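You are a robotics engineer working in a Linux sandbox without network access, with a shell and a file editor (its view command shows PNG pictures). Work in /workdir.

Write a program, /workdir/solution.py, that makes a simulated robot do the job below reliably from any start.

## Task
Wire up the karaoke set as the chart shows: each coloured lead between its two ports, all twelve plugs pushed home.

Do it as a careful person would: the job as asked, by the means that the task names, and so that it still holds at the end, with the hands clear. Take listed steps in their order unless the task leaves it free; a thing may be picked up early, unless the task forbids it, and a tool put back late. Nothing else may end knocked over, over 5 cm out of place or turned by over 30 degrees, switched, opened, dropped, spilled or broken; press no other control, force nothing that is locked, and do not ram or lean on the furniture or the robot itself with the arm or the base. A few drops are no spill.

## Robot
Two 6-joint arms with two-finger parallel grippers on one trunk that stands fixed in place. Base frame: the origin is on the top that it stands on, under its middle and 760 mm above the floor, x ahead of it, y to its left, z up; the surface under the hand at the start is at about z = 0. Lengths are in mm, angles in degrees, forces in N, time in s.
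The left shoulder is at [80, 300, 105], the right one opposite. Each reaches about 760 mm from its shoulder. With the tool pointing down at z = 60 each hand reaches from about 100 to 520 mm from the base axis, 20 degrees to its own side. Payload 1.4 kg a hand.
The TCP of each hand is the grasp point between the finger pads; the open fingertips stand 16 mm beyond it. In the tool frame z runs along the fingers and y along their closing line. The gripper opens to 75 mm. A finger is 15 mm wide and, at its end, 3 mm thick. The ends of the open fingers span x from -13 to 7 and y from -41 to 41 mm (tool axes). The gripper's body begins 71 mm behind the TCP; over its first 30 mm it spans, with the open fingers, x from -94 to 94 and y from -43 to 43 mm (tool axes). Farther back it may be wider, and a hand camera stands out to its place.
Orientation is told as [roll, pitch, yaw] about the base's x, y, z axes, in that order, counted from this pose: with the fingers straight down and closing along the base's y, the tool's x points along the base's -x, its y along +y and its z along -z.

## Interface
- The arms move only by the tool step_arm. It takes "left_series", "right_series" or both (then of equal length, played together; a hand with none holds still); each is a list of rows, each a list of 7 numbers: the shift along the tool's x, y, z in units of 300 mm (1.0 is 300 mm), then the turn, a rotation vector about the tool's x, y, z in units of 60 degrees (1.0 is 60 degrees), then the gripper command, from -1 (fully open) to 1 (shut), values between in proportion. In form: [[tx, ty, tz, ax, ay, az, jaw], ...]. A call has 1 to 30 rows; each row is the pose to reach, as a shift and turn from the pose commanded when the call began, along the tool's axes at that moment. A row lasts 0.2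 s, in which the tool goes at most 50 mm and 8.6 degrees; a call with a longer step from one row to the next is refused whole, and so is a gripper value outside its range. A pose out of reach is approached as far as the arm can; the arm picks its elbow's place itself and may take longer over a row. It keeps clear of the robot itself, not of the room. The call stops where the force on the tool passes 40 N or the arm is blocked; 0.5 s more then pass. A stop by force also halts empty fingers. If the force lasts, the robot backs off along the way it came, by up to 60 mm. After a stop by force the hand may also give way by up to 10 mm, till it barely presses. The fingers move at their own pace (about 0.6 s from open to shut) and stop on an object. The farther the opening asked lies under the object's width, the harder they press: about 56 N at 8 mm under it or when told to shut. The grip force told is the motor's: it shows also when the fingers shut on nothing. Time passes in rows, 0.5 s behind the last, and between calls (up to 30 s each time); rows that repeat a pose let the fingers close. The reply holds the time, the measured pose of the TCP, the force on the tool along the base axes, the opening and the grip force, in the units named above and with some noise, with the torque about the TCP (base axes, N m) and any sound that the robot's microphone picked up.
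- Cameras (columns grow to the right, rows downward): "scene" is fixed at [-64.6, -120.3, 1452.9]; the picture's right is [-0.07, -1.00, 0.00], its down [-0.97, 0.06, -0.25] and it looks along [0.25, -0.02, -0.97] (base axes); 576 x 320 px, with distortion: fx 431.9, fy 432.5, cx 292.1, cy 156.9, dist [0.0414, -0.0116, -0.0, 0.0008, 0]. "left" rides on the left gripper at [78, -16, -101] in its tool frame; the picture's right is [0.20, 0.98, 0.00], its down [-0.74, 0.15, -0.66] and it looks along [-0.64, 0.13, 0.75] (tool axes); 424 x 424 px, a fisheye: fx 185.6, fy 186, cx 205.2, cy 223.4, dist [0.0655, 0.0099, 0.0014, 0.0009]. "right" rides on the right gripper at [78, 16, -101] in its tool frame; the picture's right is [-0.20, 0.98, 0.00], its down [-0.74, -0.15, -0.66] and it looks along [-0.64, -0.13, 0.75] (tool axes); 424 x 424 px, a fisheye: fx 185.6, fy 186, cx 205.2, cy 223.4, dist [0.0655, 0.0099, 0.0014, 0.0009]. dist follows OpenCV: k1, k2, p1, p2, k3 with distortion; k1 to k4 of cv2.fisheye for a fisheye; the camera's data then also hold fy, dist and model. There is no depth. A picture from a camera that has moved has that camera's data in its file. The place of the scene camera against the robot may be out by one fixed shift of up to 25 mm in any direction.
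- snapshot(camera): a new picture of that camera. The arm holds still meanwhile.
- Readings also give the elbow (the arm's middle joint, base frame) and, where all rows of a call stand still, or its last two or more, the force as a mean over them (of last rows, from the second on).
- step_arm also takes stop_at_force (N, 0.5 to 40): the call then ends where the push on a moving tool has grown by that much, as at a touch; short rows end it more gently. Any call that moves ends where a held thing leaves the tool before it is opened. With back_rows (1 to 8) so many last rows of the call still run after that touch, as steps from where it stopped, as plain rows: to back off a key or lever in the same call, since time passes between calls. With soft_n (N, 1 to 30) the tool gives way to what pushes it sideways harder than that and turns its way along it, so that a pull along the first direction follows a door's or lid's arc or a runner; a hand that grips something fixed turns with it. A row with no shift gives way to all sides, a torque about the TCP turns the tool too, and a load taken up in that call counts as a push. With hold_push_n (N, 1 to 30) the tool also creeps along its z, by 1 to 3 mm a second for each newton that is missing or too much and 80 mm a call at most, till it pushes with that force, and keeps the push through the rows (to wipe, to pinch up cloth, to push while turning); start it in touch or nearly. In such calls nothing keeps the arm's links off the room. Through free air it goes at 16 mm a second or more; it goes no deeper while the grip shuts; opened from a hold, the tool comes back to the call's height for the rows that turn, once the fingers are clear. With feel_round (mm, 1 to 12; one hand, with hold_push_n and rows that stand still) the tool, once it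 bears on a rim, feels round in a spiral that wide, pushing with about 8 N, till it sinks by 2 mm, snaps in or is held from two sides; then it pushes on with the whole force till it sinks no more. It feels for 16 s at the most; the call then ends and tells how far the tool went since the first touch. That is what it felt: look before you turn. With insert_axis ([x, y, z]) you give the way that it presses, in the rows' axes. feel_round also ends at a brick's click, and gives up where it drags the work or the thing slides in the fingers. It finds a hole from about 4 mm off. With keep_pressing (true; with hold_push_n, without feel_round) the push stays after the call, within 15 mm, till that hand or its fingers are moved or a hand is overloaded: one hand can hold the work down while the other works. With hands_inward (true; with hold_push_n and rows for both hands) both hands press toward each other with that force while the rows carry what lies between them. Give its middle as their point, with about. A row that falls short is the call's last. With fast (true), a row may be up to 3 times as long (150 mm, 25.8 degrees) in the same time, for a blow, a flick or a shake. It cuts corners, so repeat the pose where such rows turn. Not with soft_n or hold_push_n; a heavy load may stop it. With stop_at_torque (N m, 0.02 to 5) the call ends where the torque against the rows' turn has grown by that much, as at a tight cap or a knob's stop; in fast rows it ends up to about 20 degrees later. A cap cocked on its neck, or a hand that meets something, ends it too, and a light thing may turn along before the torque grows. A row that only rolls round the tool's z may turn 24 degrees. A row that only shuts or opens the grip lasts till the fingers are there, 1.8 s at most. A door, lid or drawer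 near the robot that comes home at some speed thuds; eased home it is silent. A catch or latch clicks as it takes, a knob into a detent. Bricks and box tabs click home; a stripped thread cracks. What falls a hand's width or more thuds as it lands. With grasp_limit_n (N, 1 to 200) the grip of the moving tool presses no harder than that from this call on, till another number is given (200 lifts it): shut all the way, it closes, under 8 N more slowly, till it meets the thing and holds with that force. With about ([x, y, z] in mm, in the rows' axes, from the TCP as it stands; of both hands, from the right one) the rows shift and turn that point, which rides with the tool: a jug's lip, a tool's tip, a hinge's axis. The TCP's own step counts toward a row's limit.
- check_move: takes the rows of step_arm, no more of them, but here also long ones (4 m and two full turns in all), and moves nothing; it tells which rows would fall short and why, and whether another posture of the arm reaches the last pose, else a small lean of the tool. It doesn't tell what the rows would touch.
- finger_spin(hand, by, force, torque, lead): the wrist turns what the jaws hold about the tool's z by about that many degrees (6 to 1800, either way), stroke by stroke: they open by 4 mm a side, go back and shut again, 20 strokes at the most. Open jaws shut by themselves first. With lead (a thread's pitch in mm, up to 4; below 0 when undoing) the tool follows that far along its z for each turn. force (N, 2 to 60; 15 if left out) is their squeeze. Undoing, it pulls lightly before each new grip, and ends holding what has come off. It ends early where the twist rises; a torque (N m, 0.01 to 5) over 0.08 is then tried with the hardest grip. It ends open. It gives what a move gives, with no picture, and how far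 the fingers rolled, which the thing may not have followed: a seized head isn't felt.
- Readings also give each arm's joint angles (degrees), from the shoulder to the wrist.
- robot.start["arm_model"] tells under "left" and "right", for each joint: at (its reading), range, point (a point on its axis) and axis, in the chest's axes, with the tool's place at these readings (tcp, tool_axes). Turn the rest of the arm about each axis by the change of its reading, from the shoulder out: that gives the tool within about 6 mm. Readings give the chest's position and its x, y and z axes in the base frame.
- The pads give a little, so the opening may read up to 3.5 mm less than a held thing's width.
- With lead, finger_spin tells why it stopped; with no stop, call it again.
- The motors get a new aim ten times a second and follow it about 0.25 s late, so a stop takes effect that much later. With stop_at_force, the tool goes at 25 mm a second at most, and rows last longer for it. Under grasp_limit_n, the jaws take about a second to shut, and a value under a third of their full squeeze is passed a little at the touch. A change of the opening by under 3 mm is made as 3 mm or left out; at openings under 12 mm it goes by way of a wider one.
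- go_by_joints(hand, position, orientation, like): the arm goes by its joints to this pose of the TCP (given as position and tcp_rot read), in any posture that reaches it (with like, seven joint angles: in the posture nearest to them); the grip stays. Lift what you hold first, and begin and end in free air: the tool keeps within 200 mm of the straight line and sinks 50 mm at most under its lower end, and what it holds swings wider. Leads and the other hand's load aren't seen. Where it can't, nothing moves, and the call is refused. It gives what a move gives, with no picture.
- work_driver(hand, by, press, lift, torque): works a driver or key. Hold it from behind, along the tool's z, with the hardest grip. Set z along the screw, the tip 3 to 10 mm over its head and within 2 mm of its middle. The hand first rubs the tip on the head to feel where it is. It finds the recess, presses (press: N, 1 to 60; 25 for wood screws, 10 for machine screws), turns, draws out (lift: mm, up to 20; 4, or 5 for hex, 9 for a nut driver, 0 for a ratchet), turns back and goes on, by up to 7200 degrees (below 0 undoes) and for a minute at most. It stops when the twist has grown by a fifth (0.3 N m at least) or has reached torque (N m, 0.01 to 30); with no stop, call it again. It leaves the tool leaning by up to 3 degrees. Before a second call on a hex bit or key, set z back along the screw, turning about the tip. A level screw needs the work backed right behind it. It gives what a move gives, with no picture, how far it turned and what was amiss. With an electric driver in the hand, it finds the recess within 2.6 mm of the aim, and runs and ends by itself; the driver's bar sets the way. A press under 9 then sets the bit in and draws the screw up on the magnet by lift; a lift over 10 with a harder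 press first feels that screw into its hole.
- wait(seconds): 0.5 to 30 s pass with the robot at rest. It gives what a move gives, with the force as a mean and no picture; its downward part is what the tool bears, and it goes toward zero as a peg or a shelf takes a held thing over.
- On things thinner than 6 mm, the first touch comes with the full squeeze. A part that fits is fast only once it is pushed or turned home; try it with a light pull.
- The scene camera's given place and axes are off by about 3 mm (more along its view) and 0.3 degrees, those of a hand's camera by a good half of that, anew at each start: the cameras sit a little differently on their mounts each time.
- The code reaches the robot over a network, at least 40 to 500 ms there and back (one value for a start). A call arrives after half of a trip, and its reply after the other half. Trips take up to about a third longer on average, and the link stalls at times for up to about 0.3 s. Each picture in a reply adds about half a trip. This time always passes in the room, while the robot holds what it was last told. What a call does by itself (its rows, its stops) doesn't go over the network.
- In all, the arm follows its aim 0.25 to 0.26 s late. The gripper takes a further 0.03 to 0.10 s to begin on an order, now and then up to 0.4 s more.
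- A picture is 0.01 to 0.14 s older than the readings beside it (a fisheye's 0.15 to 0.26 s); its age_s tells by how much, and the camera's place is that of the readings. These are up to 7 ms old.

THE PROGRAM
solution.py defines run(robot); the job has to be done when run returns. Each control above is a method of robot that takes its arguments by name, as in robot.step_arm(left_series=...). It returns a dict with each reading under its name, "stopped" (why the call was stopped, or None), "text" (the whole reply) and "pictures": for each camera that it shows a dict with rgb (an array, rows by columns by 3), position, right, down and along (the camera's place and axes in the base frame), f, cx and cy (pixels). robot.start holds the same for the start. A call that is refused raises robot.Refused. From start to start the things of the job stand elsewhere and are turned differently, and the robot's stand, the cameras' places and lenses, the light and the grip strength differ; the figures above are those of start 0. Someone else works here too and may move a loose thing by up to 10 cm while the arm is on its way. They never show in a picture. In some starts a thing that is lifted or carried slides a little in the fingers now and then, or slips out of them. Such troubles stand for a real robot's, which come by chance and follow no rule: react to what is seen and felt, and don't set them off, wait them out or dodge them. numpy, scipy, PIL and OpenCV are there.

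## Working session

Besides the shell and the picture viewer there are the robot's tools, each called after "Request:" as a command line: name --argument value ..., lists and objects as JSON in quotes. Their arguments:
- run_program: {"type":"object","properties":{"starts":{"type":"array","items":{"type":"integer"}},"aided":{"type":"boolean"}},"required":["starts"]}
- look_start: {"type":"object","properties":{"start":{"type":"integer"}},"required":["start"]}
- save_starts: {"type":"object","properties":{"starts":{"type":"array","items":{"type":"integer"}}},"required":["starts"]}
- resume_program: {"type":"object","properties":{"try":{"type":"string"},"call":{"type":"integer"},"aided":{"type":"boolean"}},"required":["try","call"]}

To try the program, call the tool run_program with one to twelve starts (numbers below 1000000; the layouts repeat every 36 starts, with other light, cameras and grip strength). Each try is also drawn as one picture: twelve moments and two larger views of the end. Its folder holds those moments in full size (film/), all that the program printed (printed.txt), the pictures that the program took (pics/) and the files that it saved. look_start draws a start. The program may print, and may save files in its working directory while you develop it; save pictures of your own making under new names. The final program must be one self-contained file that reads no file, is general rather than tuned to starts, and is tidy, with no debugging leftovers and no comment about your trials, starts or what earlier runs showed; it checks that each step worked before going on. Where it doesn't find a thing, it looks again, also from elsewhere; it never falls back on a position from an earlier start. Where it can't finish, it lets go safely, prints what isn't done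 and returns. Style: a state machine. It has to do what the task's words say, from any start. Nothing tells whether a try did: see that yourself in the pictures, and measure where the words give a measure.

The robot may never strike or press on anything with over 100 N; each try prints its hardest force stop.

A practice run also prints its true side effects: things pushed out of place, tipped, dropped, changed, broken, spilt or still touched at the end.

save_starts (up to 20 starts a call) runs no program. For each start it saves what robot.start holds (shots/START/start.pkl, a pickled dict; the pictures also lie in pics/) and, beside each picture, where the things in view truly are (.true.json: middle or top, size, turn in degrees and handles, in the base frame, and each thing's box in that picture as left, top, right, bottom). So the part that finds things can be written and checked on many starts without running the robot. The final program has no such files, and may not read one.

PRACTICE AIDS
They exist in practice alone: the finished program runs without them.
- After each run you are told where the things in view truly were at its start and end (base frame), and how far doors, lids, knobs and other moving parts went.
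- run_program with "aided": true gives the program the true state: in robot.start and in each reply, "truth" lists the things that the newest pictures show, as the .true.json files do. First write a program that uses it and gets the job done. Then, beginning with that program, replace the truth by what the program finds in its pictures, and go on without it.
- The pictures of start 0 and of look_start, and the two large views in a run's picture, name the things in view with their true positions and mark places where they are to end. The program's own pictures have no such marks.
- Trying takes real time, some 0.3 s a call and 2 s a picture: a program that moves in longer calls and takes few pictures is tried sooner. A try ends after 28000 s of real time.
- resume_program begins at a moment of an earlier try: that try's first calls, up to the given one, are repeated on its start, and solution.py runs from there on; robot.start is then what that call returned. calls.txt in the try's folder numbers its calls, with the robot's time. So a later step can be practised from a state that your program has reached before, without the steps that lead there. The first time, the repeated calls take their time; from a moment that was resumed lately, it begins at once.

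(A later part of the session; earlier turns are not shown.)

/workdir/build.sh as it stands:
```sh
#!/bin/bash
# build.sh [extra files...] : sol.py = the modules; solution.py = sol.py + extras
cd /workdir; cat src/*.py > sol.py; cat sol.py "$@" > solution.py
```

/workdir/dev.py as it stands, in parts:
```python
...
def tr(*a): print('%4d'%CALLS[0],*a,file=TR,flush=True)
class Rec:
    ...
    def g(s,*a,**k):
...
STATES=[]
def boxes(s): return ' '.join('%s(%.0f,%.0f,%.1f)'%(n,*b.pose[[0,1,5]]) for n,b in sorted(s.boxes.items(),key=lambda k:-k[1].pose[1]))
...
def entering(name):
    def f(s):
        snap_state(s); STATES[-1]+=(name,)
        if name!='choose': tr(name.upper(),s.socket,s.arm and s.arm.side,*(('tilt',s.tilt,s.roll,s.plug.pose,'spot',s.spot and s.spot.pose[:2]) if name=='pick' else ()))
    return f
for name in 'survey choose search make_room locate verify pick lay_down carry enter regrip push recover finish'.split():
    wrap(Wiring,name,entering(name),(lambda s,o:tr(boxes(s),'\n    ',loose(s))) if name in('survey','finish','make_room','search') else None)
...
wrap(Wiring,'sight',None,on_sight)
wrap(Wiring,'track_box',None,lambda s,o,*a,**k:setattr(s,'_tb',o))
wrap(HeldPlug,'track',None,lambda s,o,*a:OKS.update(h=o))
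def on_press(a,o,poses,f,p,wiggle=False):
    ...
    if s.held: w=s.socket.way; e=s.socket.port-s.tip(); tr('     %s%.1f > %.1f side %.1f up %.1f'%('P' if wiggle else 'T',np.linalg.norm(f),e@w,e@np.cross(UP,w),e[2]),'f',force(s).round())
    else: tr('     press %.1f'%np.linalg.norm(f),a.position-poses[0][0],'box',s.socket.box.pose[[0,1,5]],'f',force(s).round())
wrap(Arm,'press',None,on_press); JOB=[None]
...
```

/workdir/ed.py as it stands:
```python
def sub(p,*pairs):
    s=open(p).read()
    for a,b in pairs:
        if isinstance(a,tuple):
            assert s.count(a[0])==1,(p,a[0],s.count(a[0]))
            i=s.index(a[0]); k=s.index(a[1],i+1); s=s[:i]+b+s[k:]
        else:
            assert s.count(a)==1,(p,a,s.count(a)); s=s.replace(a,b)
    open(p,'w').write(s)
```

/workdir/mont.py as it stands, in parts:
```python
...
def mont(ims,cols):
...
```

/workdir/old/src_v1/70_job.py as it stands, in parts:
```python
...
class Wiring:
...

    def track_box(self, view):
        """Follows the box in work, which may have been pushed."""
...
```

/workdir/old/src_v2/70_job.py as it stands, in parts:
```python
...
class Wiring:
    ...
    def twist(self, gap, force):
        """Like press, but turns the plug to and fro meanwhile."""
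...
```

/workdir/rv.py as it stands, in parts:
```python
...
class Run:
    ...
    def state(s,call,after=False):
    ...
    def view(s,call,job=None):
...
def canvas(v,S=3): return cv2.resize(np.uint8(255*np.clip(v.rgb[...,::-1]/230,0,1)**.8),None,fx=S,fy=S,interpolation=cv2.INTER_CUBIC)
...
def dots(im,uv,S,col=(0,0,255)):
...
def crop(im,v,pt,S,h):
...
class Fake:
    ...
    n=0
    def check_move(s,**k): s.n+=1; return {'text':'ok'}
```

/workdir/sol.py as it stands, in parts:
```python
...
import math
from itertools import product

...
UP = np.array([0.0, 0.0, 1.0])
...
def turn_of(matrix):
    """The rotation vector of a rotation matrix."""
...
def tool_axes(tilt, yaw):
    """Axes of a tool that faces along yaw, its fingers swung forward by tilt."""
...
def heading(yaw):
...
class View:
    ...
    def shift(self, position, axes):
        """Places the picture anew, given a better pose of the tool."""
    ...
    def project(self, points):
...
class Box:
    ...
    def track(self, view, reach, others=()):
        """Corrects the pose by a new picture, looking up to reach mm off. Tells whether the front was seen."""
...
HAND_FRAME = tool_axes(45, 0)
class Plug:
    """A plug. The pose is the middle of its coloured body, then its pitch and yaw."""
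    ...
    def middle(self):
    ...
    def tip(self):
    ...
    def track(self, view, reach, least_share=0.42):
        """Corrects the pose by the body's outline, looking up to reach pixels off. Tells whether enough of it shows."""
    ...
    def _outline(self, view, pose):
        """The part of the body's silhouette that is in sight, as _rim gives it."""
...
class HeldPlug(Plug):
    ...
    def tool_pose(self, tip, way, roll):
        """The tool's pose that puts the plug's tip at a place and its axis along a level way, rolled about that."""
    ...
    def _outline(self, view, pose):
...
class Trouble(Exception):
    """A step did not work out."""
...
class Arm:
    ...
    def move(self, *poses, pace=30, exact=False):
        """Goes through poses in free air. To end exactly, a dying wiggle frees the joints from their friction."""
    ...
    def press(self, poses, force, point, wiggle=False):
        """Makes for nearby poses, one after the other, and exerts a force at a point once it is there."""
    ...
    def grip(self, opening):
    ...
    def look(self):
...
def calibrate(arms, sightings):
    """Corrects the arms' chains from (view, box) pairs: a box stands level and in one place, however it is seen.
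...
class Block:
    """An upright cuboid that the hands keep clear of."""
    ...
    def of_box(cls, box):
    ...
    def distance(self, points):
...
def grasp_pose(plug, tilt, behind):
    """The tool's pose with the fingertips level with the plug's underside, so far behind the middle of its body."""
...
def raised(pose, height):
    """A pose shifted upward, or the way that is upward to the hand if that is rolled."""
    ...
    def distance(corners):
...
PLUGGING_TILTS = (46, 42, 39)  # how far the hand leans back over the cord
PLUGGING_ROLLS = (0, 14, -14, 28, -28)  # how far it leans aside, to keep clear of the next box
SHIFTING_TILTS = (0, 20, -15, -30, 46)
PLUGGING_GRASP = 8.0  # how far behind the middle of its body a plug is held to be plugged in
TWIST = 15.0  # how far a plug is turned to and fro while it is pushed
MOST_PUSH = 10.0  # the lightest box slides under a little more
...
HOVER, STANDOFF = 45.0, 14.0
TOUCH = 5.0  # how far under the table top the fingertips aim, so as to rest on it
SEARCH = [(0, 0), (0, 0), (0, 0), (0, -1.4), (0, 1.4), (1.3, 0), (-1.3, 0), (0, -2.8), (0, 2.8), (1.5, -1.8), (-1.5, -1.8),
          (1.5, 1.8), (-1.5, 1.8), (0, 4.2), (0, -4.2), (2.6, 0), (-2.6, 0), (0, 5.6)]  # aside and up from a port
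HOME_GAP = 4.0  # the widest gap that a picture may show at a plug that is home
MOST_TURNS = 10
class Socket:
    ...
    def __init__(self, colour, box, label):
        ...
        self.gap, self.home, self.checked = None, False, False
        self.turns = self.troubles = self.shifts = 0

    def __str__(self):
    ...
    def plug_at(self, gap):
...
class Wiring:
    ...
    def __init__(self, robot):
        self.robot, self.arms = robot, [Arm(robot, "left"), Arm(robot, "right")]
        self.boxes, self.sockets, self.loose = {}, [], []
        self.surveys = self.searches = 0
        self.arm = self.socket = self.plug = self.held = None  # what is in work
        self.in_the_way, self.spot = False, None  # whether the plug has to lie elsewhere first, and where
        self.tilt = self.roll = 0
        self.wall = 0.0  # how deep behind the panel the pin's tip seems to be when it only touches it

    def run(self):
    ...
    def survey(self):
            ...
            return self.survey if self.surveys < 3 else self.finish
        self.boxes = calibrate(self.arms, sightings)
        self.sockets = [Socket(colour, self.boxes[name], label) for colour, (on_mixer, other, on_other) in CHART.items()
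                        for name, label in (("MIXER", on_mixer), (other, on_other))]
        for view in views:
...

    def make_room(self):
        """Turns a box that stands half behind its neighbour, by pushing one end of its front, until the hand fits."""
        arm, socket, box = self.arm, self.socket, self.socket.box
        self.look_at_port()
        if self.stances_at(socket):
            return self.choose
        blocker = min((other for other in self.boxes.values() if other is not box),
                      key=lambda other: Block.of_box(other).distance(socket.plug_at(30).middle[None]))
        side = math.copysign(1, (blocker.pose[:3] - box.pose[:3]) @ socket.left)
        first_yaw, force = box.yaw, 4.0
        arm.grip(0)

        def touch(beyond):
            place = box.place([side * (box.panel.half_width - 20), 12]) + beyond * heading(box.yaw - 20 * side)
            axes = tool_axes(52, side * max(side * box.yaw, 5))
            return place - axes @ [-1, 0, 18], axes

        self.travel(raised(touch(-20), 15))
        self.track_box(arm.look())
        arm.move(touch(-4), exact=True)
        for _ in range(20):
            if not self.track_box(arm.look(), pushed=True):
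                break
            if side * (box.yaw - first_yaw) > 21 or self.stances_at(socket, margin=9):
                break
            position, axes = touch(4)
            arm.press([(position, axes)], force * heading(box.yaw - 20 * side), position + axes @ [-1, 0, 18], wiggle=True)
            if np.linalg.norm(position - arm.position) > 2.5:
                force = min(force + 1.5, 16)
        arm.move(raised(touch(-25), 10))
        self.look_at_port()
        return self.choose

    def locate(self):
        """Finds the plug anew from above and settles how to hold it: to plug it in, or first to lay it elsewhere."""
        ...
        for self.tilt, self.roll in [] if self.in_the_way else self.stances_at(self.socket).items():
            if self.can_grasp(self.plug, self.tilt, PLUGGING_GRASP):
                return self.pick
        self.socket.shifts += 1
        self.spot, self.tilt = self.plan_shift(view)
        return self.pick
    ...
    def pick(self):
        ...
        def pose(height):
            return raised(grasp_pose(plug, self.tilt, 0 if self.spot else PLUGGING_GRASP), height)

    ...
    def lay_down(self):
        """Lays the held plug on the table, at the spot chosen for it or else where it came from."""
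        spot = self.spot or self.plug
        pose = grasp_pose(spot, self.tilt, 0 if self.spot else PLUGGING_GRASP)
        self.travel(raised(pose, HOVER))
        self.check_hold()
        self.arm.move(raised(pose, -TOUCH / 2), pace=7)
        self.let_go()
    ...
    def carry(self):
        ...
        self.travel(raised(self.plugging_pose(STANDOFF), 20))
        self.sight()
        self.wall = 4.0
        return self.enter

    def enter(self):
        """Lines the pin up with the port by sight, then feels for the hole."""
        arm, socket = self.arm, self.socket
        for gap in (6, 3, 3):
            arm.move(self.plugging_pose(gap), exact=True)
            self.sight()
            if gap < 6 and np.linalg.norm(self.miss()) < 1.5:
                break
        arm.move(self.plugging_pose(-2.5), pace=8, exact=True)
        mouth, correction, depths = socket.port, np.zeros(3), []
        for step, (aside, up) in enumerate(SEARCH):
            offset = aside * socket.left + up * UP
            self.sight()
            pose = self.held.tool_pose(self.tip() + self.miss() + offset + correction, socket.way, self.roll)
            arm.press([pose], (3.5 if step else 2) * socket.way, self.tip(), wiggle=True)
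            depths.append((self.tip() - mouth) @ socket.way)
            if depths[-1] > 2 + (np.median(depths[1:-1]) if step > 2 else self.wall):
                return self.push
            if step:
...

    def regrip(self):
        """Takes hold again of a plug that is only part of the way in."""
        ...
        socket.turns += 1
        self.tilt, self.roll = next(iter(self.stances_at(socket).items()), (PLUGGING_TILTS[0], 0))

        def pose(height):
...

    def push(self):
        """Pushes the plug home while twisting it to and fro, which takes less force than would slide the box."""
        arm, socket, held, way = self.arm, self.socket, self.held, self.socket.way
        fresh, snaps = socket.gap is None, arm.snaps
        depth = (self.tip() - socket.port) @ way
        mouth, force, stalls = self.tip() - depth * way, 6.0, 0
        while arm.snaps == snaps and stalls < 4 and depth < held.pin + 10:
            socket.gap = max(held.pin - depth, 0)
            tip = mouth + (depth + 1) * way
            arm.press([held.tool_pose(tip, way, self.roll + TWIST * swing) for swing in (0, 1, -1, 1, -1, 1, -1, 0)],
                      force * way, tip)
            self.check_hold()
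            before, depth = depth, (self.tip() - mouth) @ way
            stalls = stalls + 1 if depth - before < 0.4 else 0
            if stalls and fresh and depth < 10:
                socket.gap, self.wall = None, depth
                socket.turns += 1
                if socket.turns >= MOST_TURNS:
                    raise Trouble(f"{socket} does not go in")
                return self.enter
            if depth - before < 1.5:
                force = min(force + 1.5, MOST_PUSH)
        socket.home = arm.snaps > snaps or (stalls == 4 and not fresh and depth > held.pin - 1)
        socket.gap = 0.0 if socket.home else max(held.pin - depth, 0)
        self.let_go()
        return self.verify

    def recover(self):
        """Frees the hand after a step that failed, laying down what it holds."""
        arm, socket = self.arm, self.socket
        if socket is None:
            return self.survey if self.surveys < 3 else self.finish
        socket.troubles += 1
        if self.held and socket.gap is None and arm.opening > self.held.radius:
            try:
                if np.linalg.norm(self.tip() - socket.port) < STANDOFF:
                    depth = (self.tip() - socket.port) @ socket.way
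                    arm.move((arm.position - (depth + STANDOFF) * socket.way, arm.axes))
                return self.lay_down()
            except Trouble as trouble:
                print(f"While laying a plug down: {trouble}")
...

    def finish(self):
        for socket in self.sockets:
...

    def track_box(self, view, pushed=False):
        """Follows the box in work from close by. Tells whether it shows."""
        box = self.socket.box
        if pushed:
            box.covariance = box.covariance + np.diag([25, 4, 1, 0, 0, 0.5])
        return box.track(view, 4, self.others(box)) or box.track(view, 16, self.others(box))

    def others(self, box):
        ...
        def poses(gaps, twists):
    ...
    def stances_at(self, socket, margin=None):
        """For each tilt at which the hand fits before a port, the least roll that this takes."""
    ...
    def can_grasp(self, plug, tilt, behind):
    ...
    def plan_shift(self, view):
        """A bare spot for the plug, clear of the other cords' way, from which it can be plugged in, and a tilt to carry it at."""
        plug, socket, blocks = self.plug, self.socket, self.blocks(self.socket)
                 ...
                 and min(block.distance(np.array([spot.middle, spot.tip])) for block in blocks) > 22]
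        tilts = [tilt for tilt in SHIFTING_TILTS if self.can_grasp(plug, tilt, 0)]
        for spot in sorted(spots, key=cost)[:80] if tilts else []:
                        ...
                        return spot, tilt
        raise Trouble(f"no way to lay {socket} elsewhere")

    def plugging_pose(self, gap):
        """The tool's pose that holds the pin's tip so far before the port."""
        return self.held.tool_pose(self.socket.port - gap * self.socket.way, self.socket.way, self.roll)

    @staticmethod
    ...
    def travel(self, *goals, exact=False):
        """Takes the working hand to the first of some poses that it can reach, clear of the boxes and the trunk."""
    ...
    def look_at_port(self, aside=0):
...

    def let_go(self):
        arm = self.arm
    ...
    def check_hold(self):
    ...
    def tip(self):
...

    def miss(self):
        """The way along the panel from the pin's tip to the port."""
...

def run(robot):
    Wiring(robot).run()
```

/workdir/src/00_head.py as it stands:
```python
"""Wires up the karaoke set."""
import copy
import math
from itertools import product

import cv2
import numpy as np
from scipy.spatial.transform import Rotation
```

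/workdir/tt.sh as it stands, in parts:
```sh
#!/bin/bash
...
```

```bash
cd /workdir && ./tt.sh runs/036_start10 | awk '$1>=98 && $1<=290' | grep -E "gap|P[0-9]|T[0-9]|hold" | cut -c1-150; cat t17.py
```

```text
 98 hold [16.5 0. -8.5 -2.4 0.] 13.3 f [-1. 0. 2.]
 106 gap 15.3 side -0.5 up -23.1 box [349.4 -146.3 30.4 1.4] held [-1.7 -9.1 -2.2 0.] f [-1. 1. 0.]
 108 gap 6.7 side 2.6 up 0.5 box [349.4 -145.1 29.9 1.2] held [-1.7 -9.3 -2.2 0.] f [-1. 0. -1.]
 110 gap 3.4 side 0.1 up -0.1 box [349.3 -145.1 29.7 1.4] held [-1.9 -8.9 -2.3 0.] f [-1. -1. -0.]
 112 gap -2.5 side -1.7 up -0.6 box [349.6 -145.5 29.7 1.2] held [-1.3 -8.6 -2.4 0.] f [0. 1. 0.]
 113 P2.0 > -4.2 side -0.2 up -0.5 f [-2. 0. -1.]
 114 gap -4.1 side 0.2 up -0.0 box [349.8 -145.5 29.8 1.3] held [-1.8 -9.1 -2.1 0.] f [-2. 0. -1.]
 115 P3.5 > -6.8 side 0.0 up -0.3 f [-1. -0. -3.]
 116 T6.0 > -16.8 side 0.7 up -3.9 f [-1. 3. -2.]
 117 T6.0 > -22.4 side 0.8 up -2.3 f [-3. 2. -2.]
 118 T6.0 > -26.9 side 0.8 up -1.6 f [-3. 2. -1.]
 119 T6.0 > -31.7 side 0.8 up -1.8 f [-2. 3. -2.]
 147 hold [7.9 0. -9.2 23.9 0.] 10.5 f [1. 1. 4.]
 169 hold [7.2 0. -10.2 -2.4 0.] 10.5 f [-1. 1. 4.]
 187 hold [13.8 0. -8.7 -2.8 0.] 13.3 f [-0. 0. 2.]
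 195 gap 14.0 side -2.7 up -19.0 box [348.1 -149.2 30.8 0.7] held [-1. -8.4 -3.1 0.] f [-0. 2. 1.]
 197 gap 8.6 side 0.0 up 0.8 box [348.6 -148.3 30.2 1.] held [-0.6 -8.3 -3.1 0.] f [-1. -0. 0.]
 199 gap 2.1 side -0.7 up -0.9 box [349.2 -149.1 30.2 0.9] held [-1.4 -8.5 -2.9 0.] f [-1. 1. 1.]
 201 gap -1.2 side 0.3 up 1.3 box [349.5 -148.9 30.2 0.8] held [-0.6 -8.1 -2.8 0.] f [-1. 1. -1.]
 202 P2.0 > -2.8 side -1.2 up -1.3 f [0. 2. -1.]
 203 gap -2.8 side -0.6 up -0.8 box [349.6 -148.7 30.6 0.8] held [-1. -8.3 -2.7 0.] f [0. 2. -1.]
 204 P3.5 > -5.8 side -1.2 up -1.6 f [0. -0. -2.]
 205 T6.0 > -13.2 side -1.0 up -5.4 f [1. 2. -5.]
 206 T6.0 > -19.4 side -1.3 up -3.8 f [1. 2. -5.]
 207 T6.0 > -24.1 side -1.4 up -2.6 f [-3. 2. -2.]
 208 T6.0 > -28.4 side -1.4 up -2.0 f [-1. 2. -2.]
 209 T6.0 > -32.5 side -1.3 up -1.9 f [-3. 2. -2.]
 227 hold [14.1 0. -9.9 -2.6 0.] 10.8 f [-1. -1. 2.]
 235 gap 14.7 side 1.1 up -20.2 box [349.2 -146.6 30.2 1.3] held [-1.2 -10.4 -3.1 0.] f [-0. -1. 1.]
 237 gap 5.7 side 0.4 up -0.4 box [349. -146.6 29.8 1.] held [-1.4 -10.4 -3. 0.] f [1. 0. -0.]
 239 gap 3.8 side -0.2 up 2.3 box [348.6 -146.8 29.8 0.7] held [-1.6 -10.5 -2.9 0.] f [0. 0. -2.]
 241 gap 2.0 side -0.7 up -1.4 box [348.6 -147.6 29.7 0.4] held [-1.3 -10.6 -3. 0.] f [-0. 1. 1.]
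 243 gap -2.0 side 0.8 up 0.3 box [348.8 -147.3 29.7 0.6] held [-1.4 -10.7 -2.8 0.] f [0. 0. -1.]
 244 P2.0 > -4.1 side -0.2 up -1.0 f [-1. -1. -0.]
 245 gap -2.8 side 0.1 up -1.0 box [349.9 -147.4 29.8 0.7] held [-1.7 -10.6 -2.7 0.] f [-1. -1. -0.]
 246 P3.5 > -5.5 side 0.0 up -0.1 f [-2. -0. -3.]
 247 T6.0 > -10.4 side -0.1 up -0.9 f [0. 3. -4.]
 248 T6.0 > -13.1 side -0.1 up -0.7 f [-4. 2. 0.]
 249 T6.0 > -14.9 side -0.2 up -0.7 f [-5. 3. 0.]
 250 T6.0 > -16.9 side -0.1 up -0.6 f [-3. 2. -0.]
 268 hold [14.9 0. -10.4 -2.5 0.] 10.5 f [-1. -0. 3.]
 276 gap 13.7 side 1.4 up -21.1 box [348.8 -145.7 30.3 1.2] held [-2. -10.8 -2.9 0.] f [-0. -1. 0.]
 278 gap 7.9 side -0.2 up 0.8 box [349.7 -146. 29.6 1.2] held [-1.7 -10.9 -2.6 0.] f [-1. -0. 0.]
 280 gap 2.7 side -0.5 up -0.5 box [349.7 -145.9 29.7 1.2] held [-1.8 -10.8 -2.4 0.] f [0. -0. 1.]
 282 gap -2.6 side 0.6 up -1.4 box [349.7 -146.1 29.7 1.2] held [-2. -10.4 -1.5 0.] f [0. 0. -1.]
 283 P2.0 > -4.9 side 0.8 up -1.8 f [-2. 1. -2.]
 284 gap -4.4 side 0.2 up -1.7 box [350.3 -146.6 29.7 1.1] held [-1.9 -10.7 -1. 0.] f [-2. 1. -2.]
 285 P3.5 > -7.0 side 0.1 up -0.6 f [-0. 1. -2.]
 286 T6.0 > -12.3 side 0.2 up -1.2 f [-1. 2. -3.]
 287 T6.0 > -15.0 side 0.4 up -0.9 f [-4. 2. -1.]
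 288 T6.0 > -17.1 side 0.3 up -0.9 f [-3. 3. -0.]
from rv import *
import sys
R=Run(sys.argv[1]); ims=[]
for c in map(int,sys.argv[2:]):
    j=R.state(c); v=R.view(c,j); p=j.plug or j.socket.plug_at(0); S=4; im=canvas(v,S)
    a,o,t=p._outline(v,p.pose)
    if len(a): dots(im,v.project(p.middle+a[:,None]*p.axis+o),S)
    ims.append(crop(im,v,p.middle,S,200)); print(c,p.pose,'%.2f'%p.likeness(v),copy.copy(p).track(v,6))
cv2.imwrite('v/a.png',mont(ims,3))
```

```bash
cd /workdir && cat > t20.py <<'E'
from rv import *
R=Run('036_start18')
for c in range(112,124):
    n,k,o=R.L[c]; print(c,n,o['text'][:230].replace('\n',' | ') if n=='check_move' else '')
j=R.state(112); v=R.view(115,j); print(v.call)
im=canvas(v,2); cv2.imwrite('v/a.png',im[::-1,::-1])
print([(p.colour,p.pose) for p in R.state(117).loose])
E
python t20.py; grep -E "gap|T[0-9]|P[0-9]" runs/035_start18/trace.txt | sed -e 's/  */ /g' | cut -c1-110 | sed -n 1,40p
```

```text
112 snapshot 
113 check_move every row is in reach
114 step_arm 
115 snapshot 
116 check_move right hand would fall short: row 4, 5 (row 4: the arm would meet the robot's body; short by 21.0 mm and 0.0 degrees; no clear posture reaches the last pose from here; it does with the tool turned by [-11.0, 10.0, -4.0] degrees abo
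117 check_move right hand would fall short: row 3, 4, 5 (row 3: the arm would meet the robot's body; short by 29.0 mm and 0.0 degrees; no clear posture reaches the last pose from here; it does with the tool turned by [8.0, -10.0, 8.0] degrees ab
118 step_arm 
119 check_move every row is in reach
120 step_arm 
121 snapshot 
122 check_move right hand would fall short: row 4, 5 (row 4: the arm would meet the robot's body; short by 21.0 mm and 0.0 degrees; no clear posture reaches the last pose from here; it does with the tool turned by [-11.0, 10.0, -4.0] degrees abo
123 check_move right hand would fall short: row 3, 4, 5 (row 3: the arm would meet the robot's body; short by 29.0 mm and 0.0 degrees; no clear posture reaches the last pose from here; it does with the tool turned by [8.0, -10.0, 8.0] degrees ab
115
[('red', array([ 307.2, -357.4,    5.3,   -1.6,  -12.4])), ('red', array([ 284.5, -629.3,    5.6,   -1. ,   -0.6])), ('orange', array([ 237.4, -228.4,    7.2,   -0.1,   -1.7])), ('orange', array([ 221.8, -668. ,    7.3,   -0.1,   -2.7])), ('yellow', array([232.2, 227.9,   7.5,  -0.1,   3.8])), ('green', array([272.4, -89.3,   7.5,   0.1,  -0. ])), ('green', array([241.9, 182.7,   5.7,  -2.3,  -7. ])), ('blue', array([ 272.3, -174.9,    7.5,   -0.1,    1.6])), ('blue', array([257.4, 266.5,   6.5,  -2.5,   4.3])), ('purple', array([ 268.9, -320. ,    5.5,   -1.1,    4.2])), ('purple', array([ 276.6, -593.8,    5. ,   -3.1,   -0.1]))]
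 81 gap 13.8 side -1.9 up -18.9 box [424.5 29.1 28.3 -1.2] held [ 0.8 -10.7 -6.8 -0. ] f [-1. -1. 1.]
 83 gap 7.3 side -2.3 up -0.1 box [424.8 27.8 29.1 -1.3] held [ 0.9 -9.9 -4.6 -0. ] f [ 2. -2. -0.]
 85 gap 3.8 side -0.7 up -1.4 box [424.4 27.9 28.6 -1.4] held [ 1.4 -9.6 -3.1 -0. ] f [-0. 1. -1.]
 87 gap 1.9 side 1.3 up -1.3 box [424.2 27.6 28.4 -1.5] held [ 0.9 -9.5 -2.6 -0. ] f [-0. -0. -1.]
 89 gap 3.8 side 0.2 up 0.1 box [424.5 28.2 28.5 -1.5] held [ 1.1 -9.6 -2.6 -0. ] f [-1. 1. 0.]
 91 gap 0.4 side -0.3 up -1.2 P[0] box [424.9 28.3 28.4 -1.2] held [ 1.1 -9.7 -2.5 -0. ] f [-0. 0. -0.]
 93 gap -2.5 side -0.6 up -2.6 P[1 0 0] box [425.1 28.7 28.8 -1.2] held [ 1.3 -9.6 -2.4 -0. ] f [ 0. -1. 0.]
 95 gap -4.0 side -0.3 up 4.7 P[2 0 0] box [425.8 29.3 29.1 -1.1] held [ 0.9 -10.9 -6.7 -0. ] f [-0. -0. -1.]
 97 gap -7.3 side 0.2 up 2.5 P[3.5 0. 0. ] box [426.4 29.6 29.2 -1. ] held [ 0.7 -10. -4.7 -0. ] f [ 1. -2. -2
 99 gap -16.4 side -0.4 up 0.0 T6.0 box [426.6 30.2 29.2 -0.8] held [ 1.1 -9.3 -1.9 0.2] f [-1. 2. -3.]
 101 gap -21.7 side -0.3 up -0.3 T6.0 box [427. 30.6 29.1 -0.8] held [ 1.2 -9.2 -1.9 0.2] f [-5. 3. -3.]
 103 gap -24.8 side -0.4 up -0.4 T6.0 box [427.3 30.7 29. -0.8] held [ 1.2 -9.5 -1.9 0.2] f [-6. 3. -2.]
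 105 gap -28.5 side -0.5 up -0.4 T6.0 box [427.1 31. 28.7 -0.8] held [ 1.4 -9.5 -1.9 0.2] f [-6. 2. -2.]
 107 gap -31.3 side -0.1 up -0.5 T6.0 box [427.7 30.7 28.8 -0.6] held [ 1.1 -9.1 -1.9 0.2] f [-5. 4. -2.]
 189 gap 14.7 side 1.4 up -22.2 box [441.5 185.4 27.5 -3.2] held [ 1.3 -9.4 -1.9 -0. ] f [ 1. -0. 1.]
 191 gap 6.9 side -1.8 up 2.2 box [440.7 184.3 27.6 -3.5] held [ 1. -9.3 -2. -0. ] f [ 0. 0. -1.]
 193 gap 3.2 side 1.0 up -0.5 box [440.3 183.8 27.5 -3.5] held [ 1. -9.1 -2.3 -0. ] f [-1. 0. 0.]
 195 gap 2.4 side 0.7 up -1.5 box [439.8 184.1 27.4 -3.7] held [ 0.9 -9.5 -2. -0. ] f [-0. 0. 0.]
 197 gap 2.7 side -0.0 up -0.2 box [439.8 183.8 27.6 -3.8] held [ 0.9 -9.2 -1.8 -0. ] f [ 1. 1. -0.]
 199 gap -1.6 side -1.4 up 1.2 P[0] box [438.6 183.4 27.6 -4.1] held [ 1.1 -9.7 -1.9 -0. ] f [ 0. -1. -1.]
 201 gap -5.7 side 1.3 up -4.6 P[1 0 0] box [438.6 184.2 27.7 -4.4] held [ 0.9 -9.5 -1.7 -0. ] f [-2. 0. -2.]
 203 gap -4.9 side 0.4 up -0.6 T6.0 box [441.2 184.8 28.2 -3.8] held [ 1.6 -10.7 -6.3 1.4] f [-7. 2. -1.]
 205 gap -2.3 side 1.2 up 0.9 T5.0 box [443.8 185.4 28.9 -2.7] held [ 1.5 -10.8 -6.3 1.4] f [-6. 3. 0.]
 207 gap -5.4 side -0.3 up 0.3 T5.0 box [440.7 184.9 28.3 -3.5] held [ 1.2 -10.8 -6.3 1.4] f [-7. 2. -1.]
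 209 gap -2.8 side -0.1 up -0.4 T5.0 box [443.5 185.5 28. -2.7] held [ 1.7 -10.8 -6.3 1.4] f [-7. 2. -1.]
 211 gap -3.4 side -0.5 up 1.1 T5.0 box [442.8 185. 28. -2.5] held [ 1.6 -10.8 -6.3 1.4] f [-6. 2. -2.]
 213 gap -3.7 side -0.5 up 0.8 T6.5 box [443.1 185.2 28.5 -2.4] held [ 1.5 -11. -6.3 1.4] f [-7. 2. -2.]
 215 gap -4.0 side -0.5 up -0.1 T8.0 box [443.5 185.4 28.7 -2.5] held [ 1.5 -10.7 -6.3 1.4] f [-8. 1. -2.]
 217 gap -3.2 side 0.3 up -2.6 T9.5 box [447.5 185.2 28.8 -2.5] held [ 1.4 -10.8 -6.3 1.4] f [-10. 3. -2.]
 219 gap -3.0 side 0.9 up 0.5 T7.0 box [447.5 185.2 28.8 -2.5] NOBOX held [ 1.3 -11.3 -6.3 1.4] f [-8. 2. -1.]
 221 gap -3.8 side 0.7 up 0.5 T8.5 box [447.1 185.1 29. -2.7] held [ 1.3 -11.1 -6.3 1.4] f [-10. 2. -1.]
 223 gap -4.9 side 0.6 up -2.3 T10.0 box [449.2 185. 29.2 -2.6] held [ 1.6 -10.7 -6.3 1.4] f [-9. 2. -2.]
 225 gap -3.6 side 1.4 up 0.3 T7.5 box [450.4 184.8 28.5 -2.6] held [ 1.7 -11.5 -6.3 1.4] f [-9. 3. -2.]
 227 gap -6.1 side 0.9 up -0.1 T9.0 box [447.8 184.4 28.9 -3. ] held [ 1.4 -11.5 -6.3 1.4] f [-10. 3. -2.]
 229 gap -5.3 side 1.6 up 0.2 T9.0 box [449.4 184.6 28.8 -2.9] held [ 1.6 -11.4 -6.3 1.4] f [-10. 2. -1.]
 231 gap -5.3 side 1.5 up -3.1 T10.5 box [453.4 184.1 29.4 -3. ] held [ 1.7 -11.2 -6.3 1.4] f [-9. 2. -1.]
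 233 gap -4.6 side 2.3 up -1.1 T8.0 box [454. 184.1 28.3 -2.8] held [ 1.6 -11.7 -6.3 1.4] f [-10. 2. 0.]
 272 gap 15.7 side 0.5 up -22.2 box [ 460.8 -423.2 28. 0.3] held [ 0.3 -10.4 -2.6 -0. ] f [ 0. -0. 1.]
 274 gap 8.3 side -0.8 up -0.9 box [ 460.8 -424.7 27.7 0.3] held [ 0.3 -10.2 -2.2 -0. ] f [1. 0. 0.]
 276 gap 2.1 side -1.6 up -1.2 box [ 460.8 -425.3 27.4 0. ] held [ 0.2 -10.2 -2. -0. ] f [-0. -0. 1.]
```

View /workdir/v/a.png

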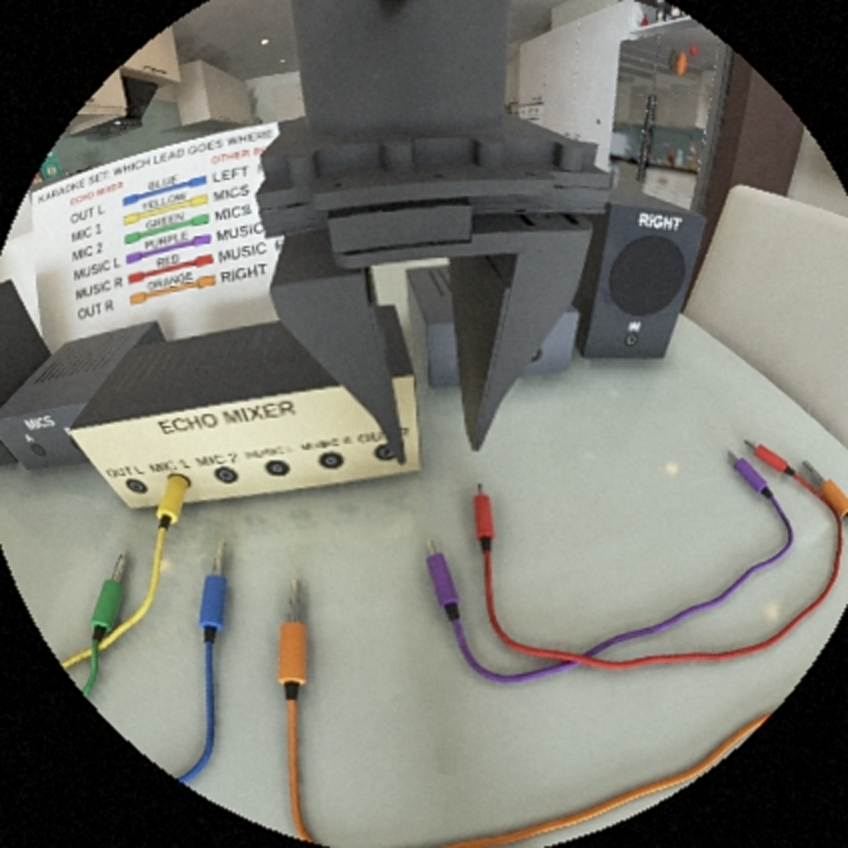

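```bash
cd /workdir && cp -r src old/src_v3 && grep -c NOBOX runs/03[56]*/trace.txt; grep -c NOHELD runs/03[56]*/trace.txt; grep -E "NOBOX|NOHELD" runs/036*/trace.txt | sed -e 's/  */ /g' | cut -c1-150; cat t12.py
```

```text
runs/035_start0/trace.txt:0
runs/035_start18/trace.txt:1
runs/036_start10/trace.txt:0
runs/036_start18/trace.txt:6
runs/035_start0/trace.txt:0
runs/035_start18/trace.txt:0
runs/036_start10/trace.txt:0
runs/036_start18/trace.txt:8
runs/036_start18/trace.txt: 590 gap 5.1 side 7.5 up -40.1 box [ 467.1 -582.5 28.6 -8.7] held [-0.1 -8.8 -1.8 0. ] NOHELD f [-1. -1. 4.]
runs/036_start18/trace.txt: 592 gap -0.3 side 15.2 up -33.0 box [ 467.1 -582.5 28.6 -8.7] NOBOX held [-0.1 -8.8 -1.8 0. ] NOHELD f [-6. 2. 10.]
runs/036_start18/trace.txt: 594 gap -2.9 side 22.1 up -26.0 box [ 467.1 -582.5 28.6 -8.7] NOBOX held [-0.1 -8.8 -1.8 0. ] NOHELD f [-8. -2. 16.]
runs/036_start18/trace.txt: 596 gap -2.7 side 18.6 up -24.8 box [ 467.3 -587. 27.1 -8.3] held [-0.1 -8.8 -1.8 0. ] NOHELD f [-11. -2. 18.]
runs/036_start18/trace.txt: 598 gap -5.4 side 19.4 up -19.2 box [ 467.3 -587. 27.1 -8.3] NOBOX held [-0.1 -8.8 -1.8 0. ] NOHELD f [-12. -2. 21.]
runs/036_start18/trace.txt: 795 gap 6.0 side -0.4 up -1.7 box [ 487.3 -606.3 28.6 -7.5] NOBOX held [ 0.3 -6.1 0.5 -0. ] NOHELD f [-2. 2. -0.]
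runs/036_start18/trace.txt: 797 gap 2.9 side 0.5 up 1.2 box [ 487.3 -606.3 28.6 -7.5] NOBOX held [ 0.3 -6.1 0.5 -0. ] NOHELD f [ 0. -1. 0.]
runs/036_start18/trace.txt: 799 gap -2.1 side -0.7 up 1.2 box [ 487.3 -606.3 28.6 -7.5] NOBOX held [ 0.3 -6.1 0.5 -0. ] NOHELD f [ 0. 0. -0.]
from rv import *
import time
B=pickle.load(open('boxes.pkl','rb')); R=Run('032'); j=R.state(110)
B[0]={n:b.pose for n,b in j.boxes.items()}
for s,P in sorted(B.items()):
    j.boxes={n:Box(n,P.get(n,B[0][n]),P.get(n,B[0][n])[5]) for n in PANELS}
    j.sockets=[Socket(c,j.boxes[n],l) for c,(m,o,p) in CHART.items() for n,l in (('MIXER',m),(o,p))]
    t=time.time(); out=[]
    for seated in (None,0.):
        for k in j.sockets: k.gap=seated
        out.append([j.stances_at(k) for k in j.sockets])
    print(s,'%.1fs'%(time.time()-t),*['%s %s:%s%s'%(k.box.name,k.label,a,'' if a==b else b) for k,a,b in zip(j.sockets,*out) if a.get(46)!=0 or b.get(46)!=0])
print([(k.label,round(j.room_at(k,46,0),1)) for k in j.sockets])
# tool_pose check
p=Plug('blue',[300,-200,7.5,0,17]); pos,ax=grasp_pose(p,46,8); h=HeldPlug(p,pos,ax); h._swing(-2,1)
for roll in (0,28):
    q,a=h.tool_pose(np.array([400,10,30.]),heading(10),roll); print(h.in_room(h.tip,q,a),(a@HAND_FRAME.T@h.axis-heading(10))*100,q,a[:,1]*100)
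    k=Plug('blue',[*(np.array([400,10,30.])-46*heading(10)),0,10]); q,a=rolled(grasp_pose(k,46,8),k,roll); print(q,a[:,1]*100,HeldPlug(k,q,a).pose)
```

```bash
cd /workdir && cat > t21.py <<'E'
from rv import *
import sys
R=Run(sys.argv[1]); ims=[]
for c in map(int,sys.argv[2:]):
    j=R.state(c,after=False); 
    if j.held is None: j=R.state(c,after=True)
    v=R.view(c,j); h=j.held; S=4; im=canvas(v,S)
    w=copy.copy(v); w.shift(np.zeros(3),HAND_FRAME)
    a,o,t=h._outline(w,h.pose); dots(im,w.project(h.middle+a[:,None]*h.axis+o),S)
    ims.append(crop(im,w,h.middle,S,210)); g=copy.copy(h); print(v.call,h.pose,g.track(v,6),g.pose,j.arm.opening)
cv2.imwrite('v/a.png',mont(ims,3))
E
python t21.py 036_start18 584 587 590 787 790 795; ./tt.sh runs/036_start18 | awk '$1>=778 && $1<=802' | cut -c1-170
```

```text
584 [17.6 -0.1 -8.8 -1.8  0. ] True [17.6 -0.  -8.7 -1.8  0. ] 13.6
587 [17.6 -0.1 -8.8 -1.8  0. ] True [17.6 -0.  -8.3 -1.8  0. ] 13.6
590 [17.6 -0.1 -8.8 -1.8  0. ] False [17.6 -0.1 -8.8 -1.8  0. ] 13.6
787 [15.4  0.5 -9.  -1.8 -0. ] True [15.4  0.5 -9.  -1.7 -0. ] 13.9
790 [15.4  0.5 -9.  -1.8 -0. ] True [15.4  0.3 -8.6 -1.7 -0. ] 13.9
795 [15.4  0.3 -6.1  0.5 -0. ] False [15.4  0.3 -6.1  0.5 -0. ] 13.9
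 778 PICK orange RIGHT IN right tilt 46 0 [436.3 -603.1 7.2 0.4 21.5] spot None
 785 hold [15.4 0. -7.7 -1.9 0.] 13.9 f [-0. -1. 1.]
 787 CARRY orange RIGHT IN right
 790 note RIGHT True [497. -602.8 27.5 -3.1] [488.3 -608.2 29.8 -1.2 0.2 -8.2]
 793 gap 13.3 side 3.0 up -28.0 box [487.3 -606.3 28.6 -7.5] held [0.3 -6.1 0.5 -0.] f [0. -1. 0.]
 793 ENTER orange RIGHT IN right
 795 gap 6.0 side -0.4 up -1.7 box [487.3 -606.3 28.6 -7.5] NOBOX held [0.3 -6.1 0.5 -0.] NOHELD f [-2. 2. -0.]
 797 gap 2.9 side 0.5 up 1.2 box [487.3 -606.3 28.6 -7.5] NOBOX held [0.3 -6.1 0.5 -0.] NOHELD f [0. -1. 0.]
 799 gap -2.1 side -0.7 up 1.2 box [487.3 -606.3 28.6 -7.5] NOBOX held [0.3 -6.1 0.5 -0.] NOHELD f [0. 0. -0.]
 800 P2.0 > -10.1 side 0.2 up -7.8 f [-1. 1. -0.]
 800 PUSH orange RIGHT IN right
 801 T6.0 > -13.3 side 8.2 up -16.0 f [-7. 2. -0.]
 802 T6.0 > -13.7 side 12.3 up -13.4 f [-7. 2. 1.]
```

View /workdir/v/a.png

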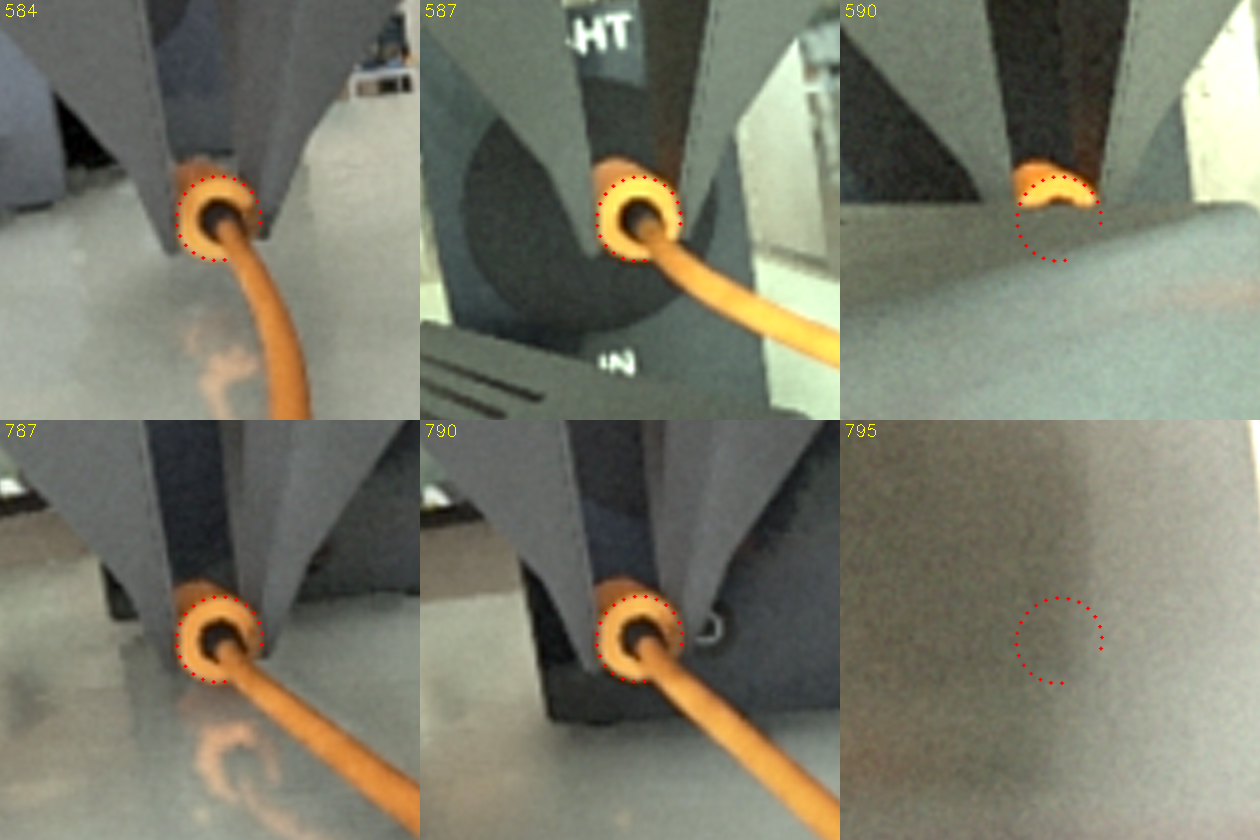

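```bash
cd /workdir && cat > e1.py <<'E'
from ed import sub
J='src/70_job.py'
sub(J,
("SHIFTING_TILTS = (0, 20, -15, -30, 46)\n",
 "SHIFTING_GRASPS = [(tilt, behind) for behind in (0, 7, 13, -7) for tilt in (20, 0, 10, 33, 46, -15, -30)]\n"),
(("SEARCH = [","HOME_GAP"),
 "SEARCH = [(0, 0), (0, 0), (0, 1.6), (0, -1.6), (1.4, 0), (-1.4, 0), (0, 3.2), (0, -3.2)]  # aside and up from a port\n"),
("        self.turns = self.troubles = self.shifts = 0\n","        self.turns = self.troubles = self.shifts = self.misses = 0\n"),
("""        self.tilt = self.roll = 0
        self.wall = 0.0  # how deep behind the panel the pin's tip seems to be when it only touches it
""","""        self.tilt = self.roll = self.behind = 0  # how it is held
        self.touch = 0.0  # how deep behind the panel its tip seemed to be when it was set on
"""),
("self.boxes, self.sockets, self.loose = {}, [], []","self.boxes, self.first_seen, self.sockets, self.loose = {}, {}, [], []"),
("        self.boxes = calibrate(self.arms, sightings)\n","        self.boxes = calibrate(self.arms, sightings)\n        self.first_seen = {name: Block.of_box(box) for name, box in self.boxes.items()}\n"),
(("    def make_room(self):","    def locate(self):"),'''    def make_room(self):
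        """Turns a box that stands half behind its neighbour, by pushing one end of its front, until the hand fits."""
        arm, socket, box = self.arm, self.socket, self.socket.box
        self.look_at_port()
        first, now = self.first_seen[box.name], Block.of_box(box)
        stroke = min(24, 1.6 * (MOST_SHIFT - np.linalg.norm(now.middle - first.middle)),
                     2.6 * (MOST_SWING - np.linalg.norm(turn_of(now.axes @ first.axes.T))))
        if stroke < 6 or self.stances_at(socket, margin=7):
            return self.choose
        blocker = min(self.others(box), key=lambda other: Block.of_box(other).distance(socket.plug_at(30).middle[None]))
        side = math.copysign(1, (blocker.pose[:3] - box.pose[:3]) @ socket.left)
        axes = tool_axes(52, side * max(side * box.yaw, 5))
        course, fingertips = heading(box.yaw - 20 * side), axes @ [-1, 0, 18]

        def place(beyond):
            return box.place([side * (box.panel.half_width - 14), 8]) + beyond * course

        arm.grip(0)
        self.travel((place(-20) - fingertips + 15 * UP, axes))
        self.track_box(arm.look())
        arm.move((place(-3) - fingertips, axes), exact=True)
        force, correction = 3.0, np.zeros(3)
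        for share in (0.2, 0.3, 0.4, 0.5, 0.6, 0.7, 0.8, 0.9, 1, 1):
            goal = place(share * stroke)
            arm.press([(goal + correction - fingertips, axes)], force * socket.way, goal, wiggle=True)
            lack = goal - fingertips - arm.position
            force = np.clip(force + 0.15 * lack @ socket.way, 0, 14)
            correction += 0.5 * (lack - (lack @ socket.way) * socket.way)
        arm.move((place(-20) - fingertips, axes), (place(-20) - fingertips + 15 * UP, axes))
        self.nudges += 1
        return self.make_room if self.nudges < 8 else self.choose

'''),
("self.surveys = self.searches = 0","self.surveys = self.searches = self.nudges = 0"),
("HOME_GAP = 4.0","MOST_SHIFT, MOST_SWING = 40.0, 23.0  # how far a box may be pushed and turned to make room\nHOME_GAP = 4.0"),
("""        self.searches = 0
        for self.tilt""","""        self.searches, self.behind = 0, PLUGGING_GRASP
        for self.tilt"""),
("self.can_grasp(self.plug, self.tilt, PLUGGING_GRASP)","self.can_grasp(self.plug, self.tilt, self.behind)"),
("self.spot, self.tilt = self.plan_shift(view)","self.spot, self.tilt, self.behind = self.plan_shift(view)"),
("grasp_pose(plug, self.tilt, 0 if self.spot else PLUGGING_GRASP)","grasp_pose(plug, self.tilt, self.behind)"),
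("grasp_pose(spot, self.tilt, 0 if self.spot else PLUGGING_GRASP)","grasp_pose(spot, self.tilt, self.behind)"),
("        self.travel(raised(pose, HOVER))\n        self.check_hold()\n","        self.travel(raised(pose, HOVER))\n"),
("        self.sight()\n        self.wall = 4.0\n","        self.sight()\n"),
(("    def enter(self):","    def regrip(self):"),'''    def enter(self):
        """Lines the pin up with the port by sight and sets it on with a light push."""
        arm, socket = self.arm, self.socket
        aside, up = SEARCH[socket.misses % len(SEARCH)]
        offset = aside * socket.left + up * UP
        for gap in (6, 3, 3):
            arm.move(self.plugging_pose(gap, offset), exact=True)
            self.sight()
            if gap < 6 and np.linalg.norm(self.miss() + offset) < 1.5:
                break
        arm.move(self.plugging_pose(-2.5, offset), pace=8, exact=True)
        for force in (2, 3.5):
            self.sight()
            self.touch = self.depth()
            arm.press([self.plugging_pose(-self.touch, offset)], force * socket.way, self.tip(), wiggle=True)
        return self.push

'''),
("        self.tilt, self.roll = next(iter(self.stances_at(socket).items()), (PLUGGING_TILTS[0], 0))\n",
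 "        self.tilt, self.roll = next(iter(self.stances_at(socket).items()), (PLUGGING_TILTS[0], 0))\n"),
(("    def push(self):","    def finish(self):"),'''    def push(self):
        """Pushes the plug home while twisting it to and fro, which takes less force than would slide the box."""
        arm, socket, way = self.arm, self.socket, self.socket.way
        regripped, snaps, port = socket.gap is not None, arm.snaps, socket.port
        line, depths, force = self.tip(), [self.depth()], 6.0
        while len(depths) < 16 and (socket.port - port) @ way < 10:
            self.twist(line + ((self.tip() - line) @ way + 1) * way, force)
            if arm.snaps > snaps:
                socket.gap, socket.home = 0.0, True
                break
            self.check_hold()
            self.track_box(arm.look())
            depths.append(self.depth())
            if socket.gap is None and depths[-1] < self.touch + 5:
                if len(depths) > 3:
                    return self.back_off
                continue
            socket.gap = max(self.held.pin - depths[-1], 0)
            if force == MOST_PUSH and depths[-1] < depths[-4] + 1:
                socket.home = regripped and socket.gap < 1
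                break
            if depths[-1] < depths[-2] + 1.5:
                force = min(force + 1.5, MOST_PUSH)
        if socket.gap is None:
            return self.back_off
        self.let_go()
        return self.verify

    def back_off(self):
        """Takes a pin that got no farther than the panel back for another try."""
        self.socket.misses += 1
        if not self.draw_back():
            return self.push
        if self.socket.misses % 4 == 0:
            raise Trouble(f"{self.socket} did not find its hole")
        self.held.sightings = 0
        self.sight()
        return self.enter

    def recover(self):
        """Frees the hand after a step that failed, laying down what it holds."""
        arm, socket = self.arm, self.socket
        if socket is None:
            return self.survey if self.surveys < 3 else self.finish
        socket.troubles += 1
        if self.held and socket.gap is None and arm.opening > self.held.radius:
            try:
                if np.linalg.norm(self.miss()) > 15 or self.depth() < -STANDOFF / 2 or self.draw_back():
                    return self.lay_down()
            except Trouble as trouble:
                print(f"While laying a plug down: {trouble}")
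        self.let_go()
        return self.choose

'''),
(("        tilts = [tilt for tilt in SHIFTING_TILTS","        raise Trouble(f\"no way to lay"),'''        grasps = list(islice((grasp for grasp in SHIFTING_GRASPS if self.can_grasp(plug, *grasp)), 3))
        for spot in sorted(spots, key=cost)[:120] if grasps else []:
            sprung = (Plug(plug.colour, [*spot.middle, 0, yaw]) for yaw in (0, 25, -25))
            if all(self.can_grasp(lying, PLUGGING_TILTS[0], PLUGGING_GRASP + 8) for lying in sprung):
                for grasp in grasps:
                    if self.can_grasp(spot, *grasp):
                        return spot, *grasp
'''),
("from which it can be plugged in, and a tilt to carry it at.","from which it can be plugged in, and a grasp to move it by."),
('''    def plugging_pose(self, gap):
        """The tool's pose that holds the pin's tip so far before the port."""
        return self.held.tool_pose(self.socket.port - gap * self.socket.way, self.socket.way, self.roll)
''','''    def plugging_pose(self, gap, offset=0.0):
        """The tool's pose that holds the pin's tip so far before the port."""
        return self.held.tool_pose(self.socket.port + offset - gap * self.socket.way, self.socket.way, self.roll)
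'''),
("    def let_go(self):",'''    def twist(self, tip, force):
        """Turns the held plug to and fro about its axis, its tip at a place and under a push."""
        way = self.socket.way
        self.arm.press([self.held.tool_pose(tip, way, self.roll + TWIST * swing) for swing in (0, 1, -1, 1, -1, 1, -1, 0)],
                       force * way, tip)

    def draw_back(self):
        """Draws the pin gently away from the panel. Tells whether it came; if not, it sits in its hole."""
        socket = self.socket
        line = self.tip() - self.depth() * socket.way
        for _ in range(2):
            self.twist(line - STANDOFF * socket.way, 0)
            self.track_box(self.arm.look())
            if self.depth() < -STANDOFF / 2:
                return True
        socket.gap = np.clip(self.held.pin - self.depth(), 0, self.held.pin)
        return False

    def let_go(self):'''),
(("    def miss(self):","def run(robot)"),'''    def depth(self):
        """How far behind the panel the pin's tip is."""
        return (self.tip() - self.socket.port) @ self.socket.way

    def miss(self):
        """The way along the panel from the pin's tip to the port."""
        return self.socket.port - self.tip() + self.depth() * self.socket.way

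    def sight(self):
        """Takes a picture of the port and the held plug, and corrects the places of both."""
        self.check_hold()
        for reach in (4, 8):
            view = self.arm.look()
            if self.track_box(view) and self.held.track(view, reach):
                return
        raise Trouble(f"{self.socket} and its port are not both in sight")


'''),
('''    def track_box(self, view, pushed=False):''','''    def track_box(self, view):'''),
('''        if pushed:
            box.covariance = box.covariance + np.diag([25, 4, 1, 0, 0, 0.5])
''',''),
)
sub('src/00_head.py',("import product","import islice, product"))
sub('dev.py',("regrip push recover","regrip push back_off recover"),
("tr('     press %.1f'%np.linalg.norm(f),a.position-poses[0][0],","tr('     press %.1f'%np.linalg.norm(f),a.position,a.position-poses[0][0],"),
("('tilt',s.tilt,s.roll,","('tilt',s.tilt,s.roll,s.behind,"),
("lambda s,o,*a,**k:setattr(s,'_tb',o))","lambda s,o,*a,**k:(setattr(s,'_tb',o),s.held and STATES[-1][2] in('push','back_off','recover') and tr('       seen %.1f miss %.1f'%(s.depth(),np.linalg.norm(s.miss())),s.socket.box.pose[[0,1,5]],o)))"))
E
python e1.py && ./build.sh dev.py && python -m pyflakes sol.py 2>/dev/null; python -c "import sol"; grep -n "depths\[-4\]" sol.py
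```

```text
1421:            if force == MOST_PUSH and depths[-1] < depths[-4] + 1:
```

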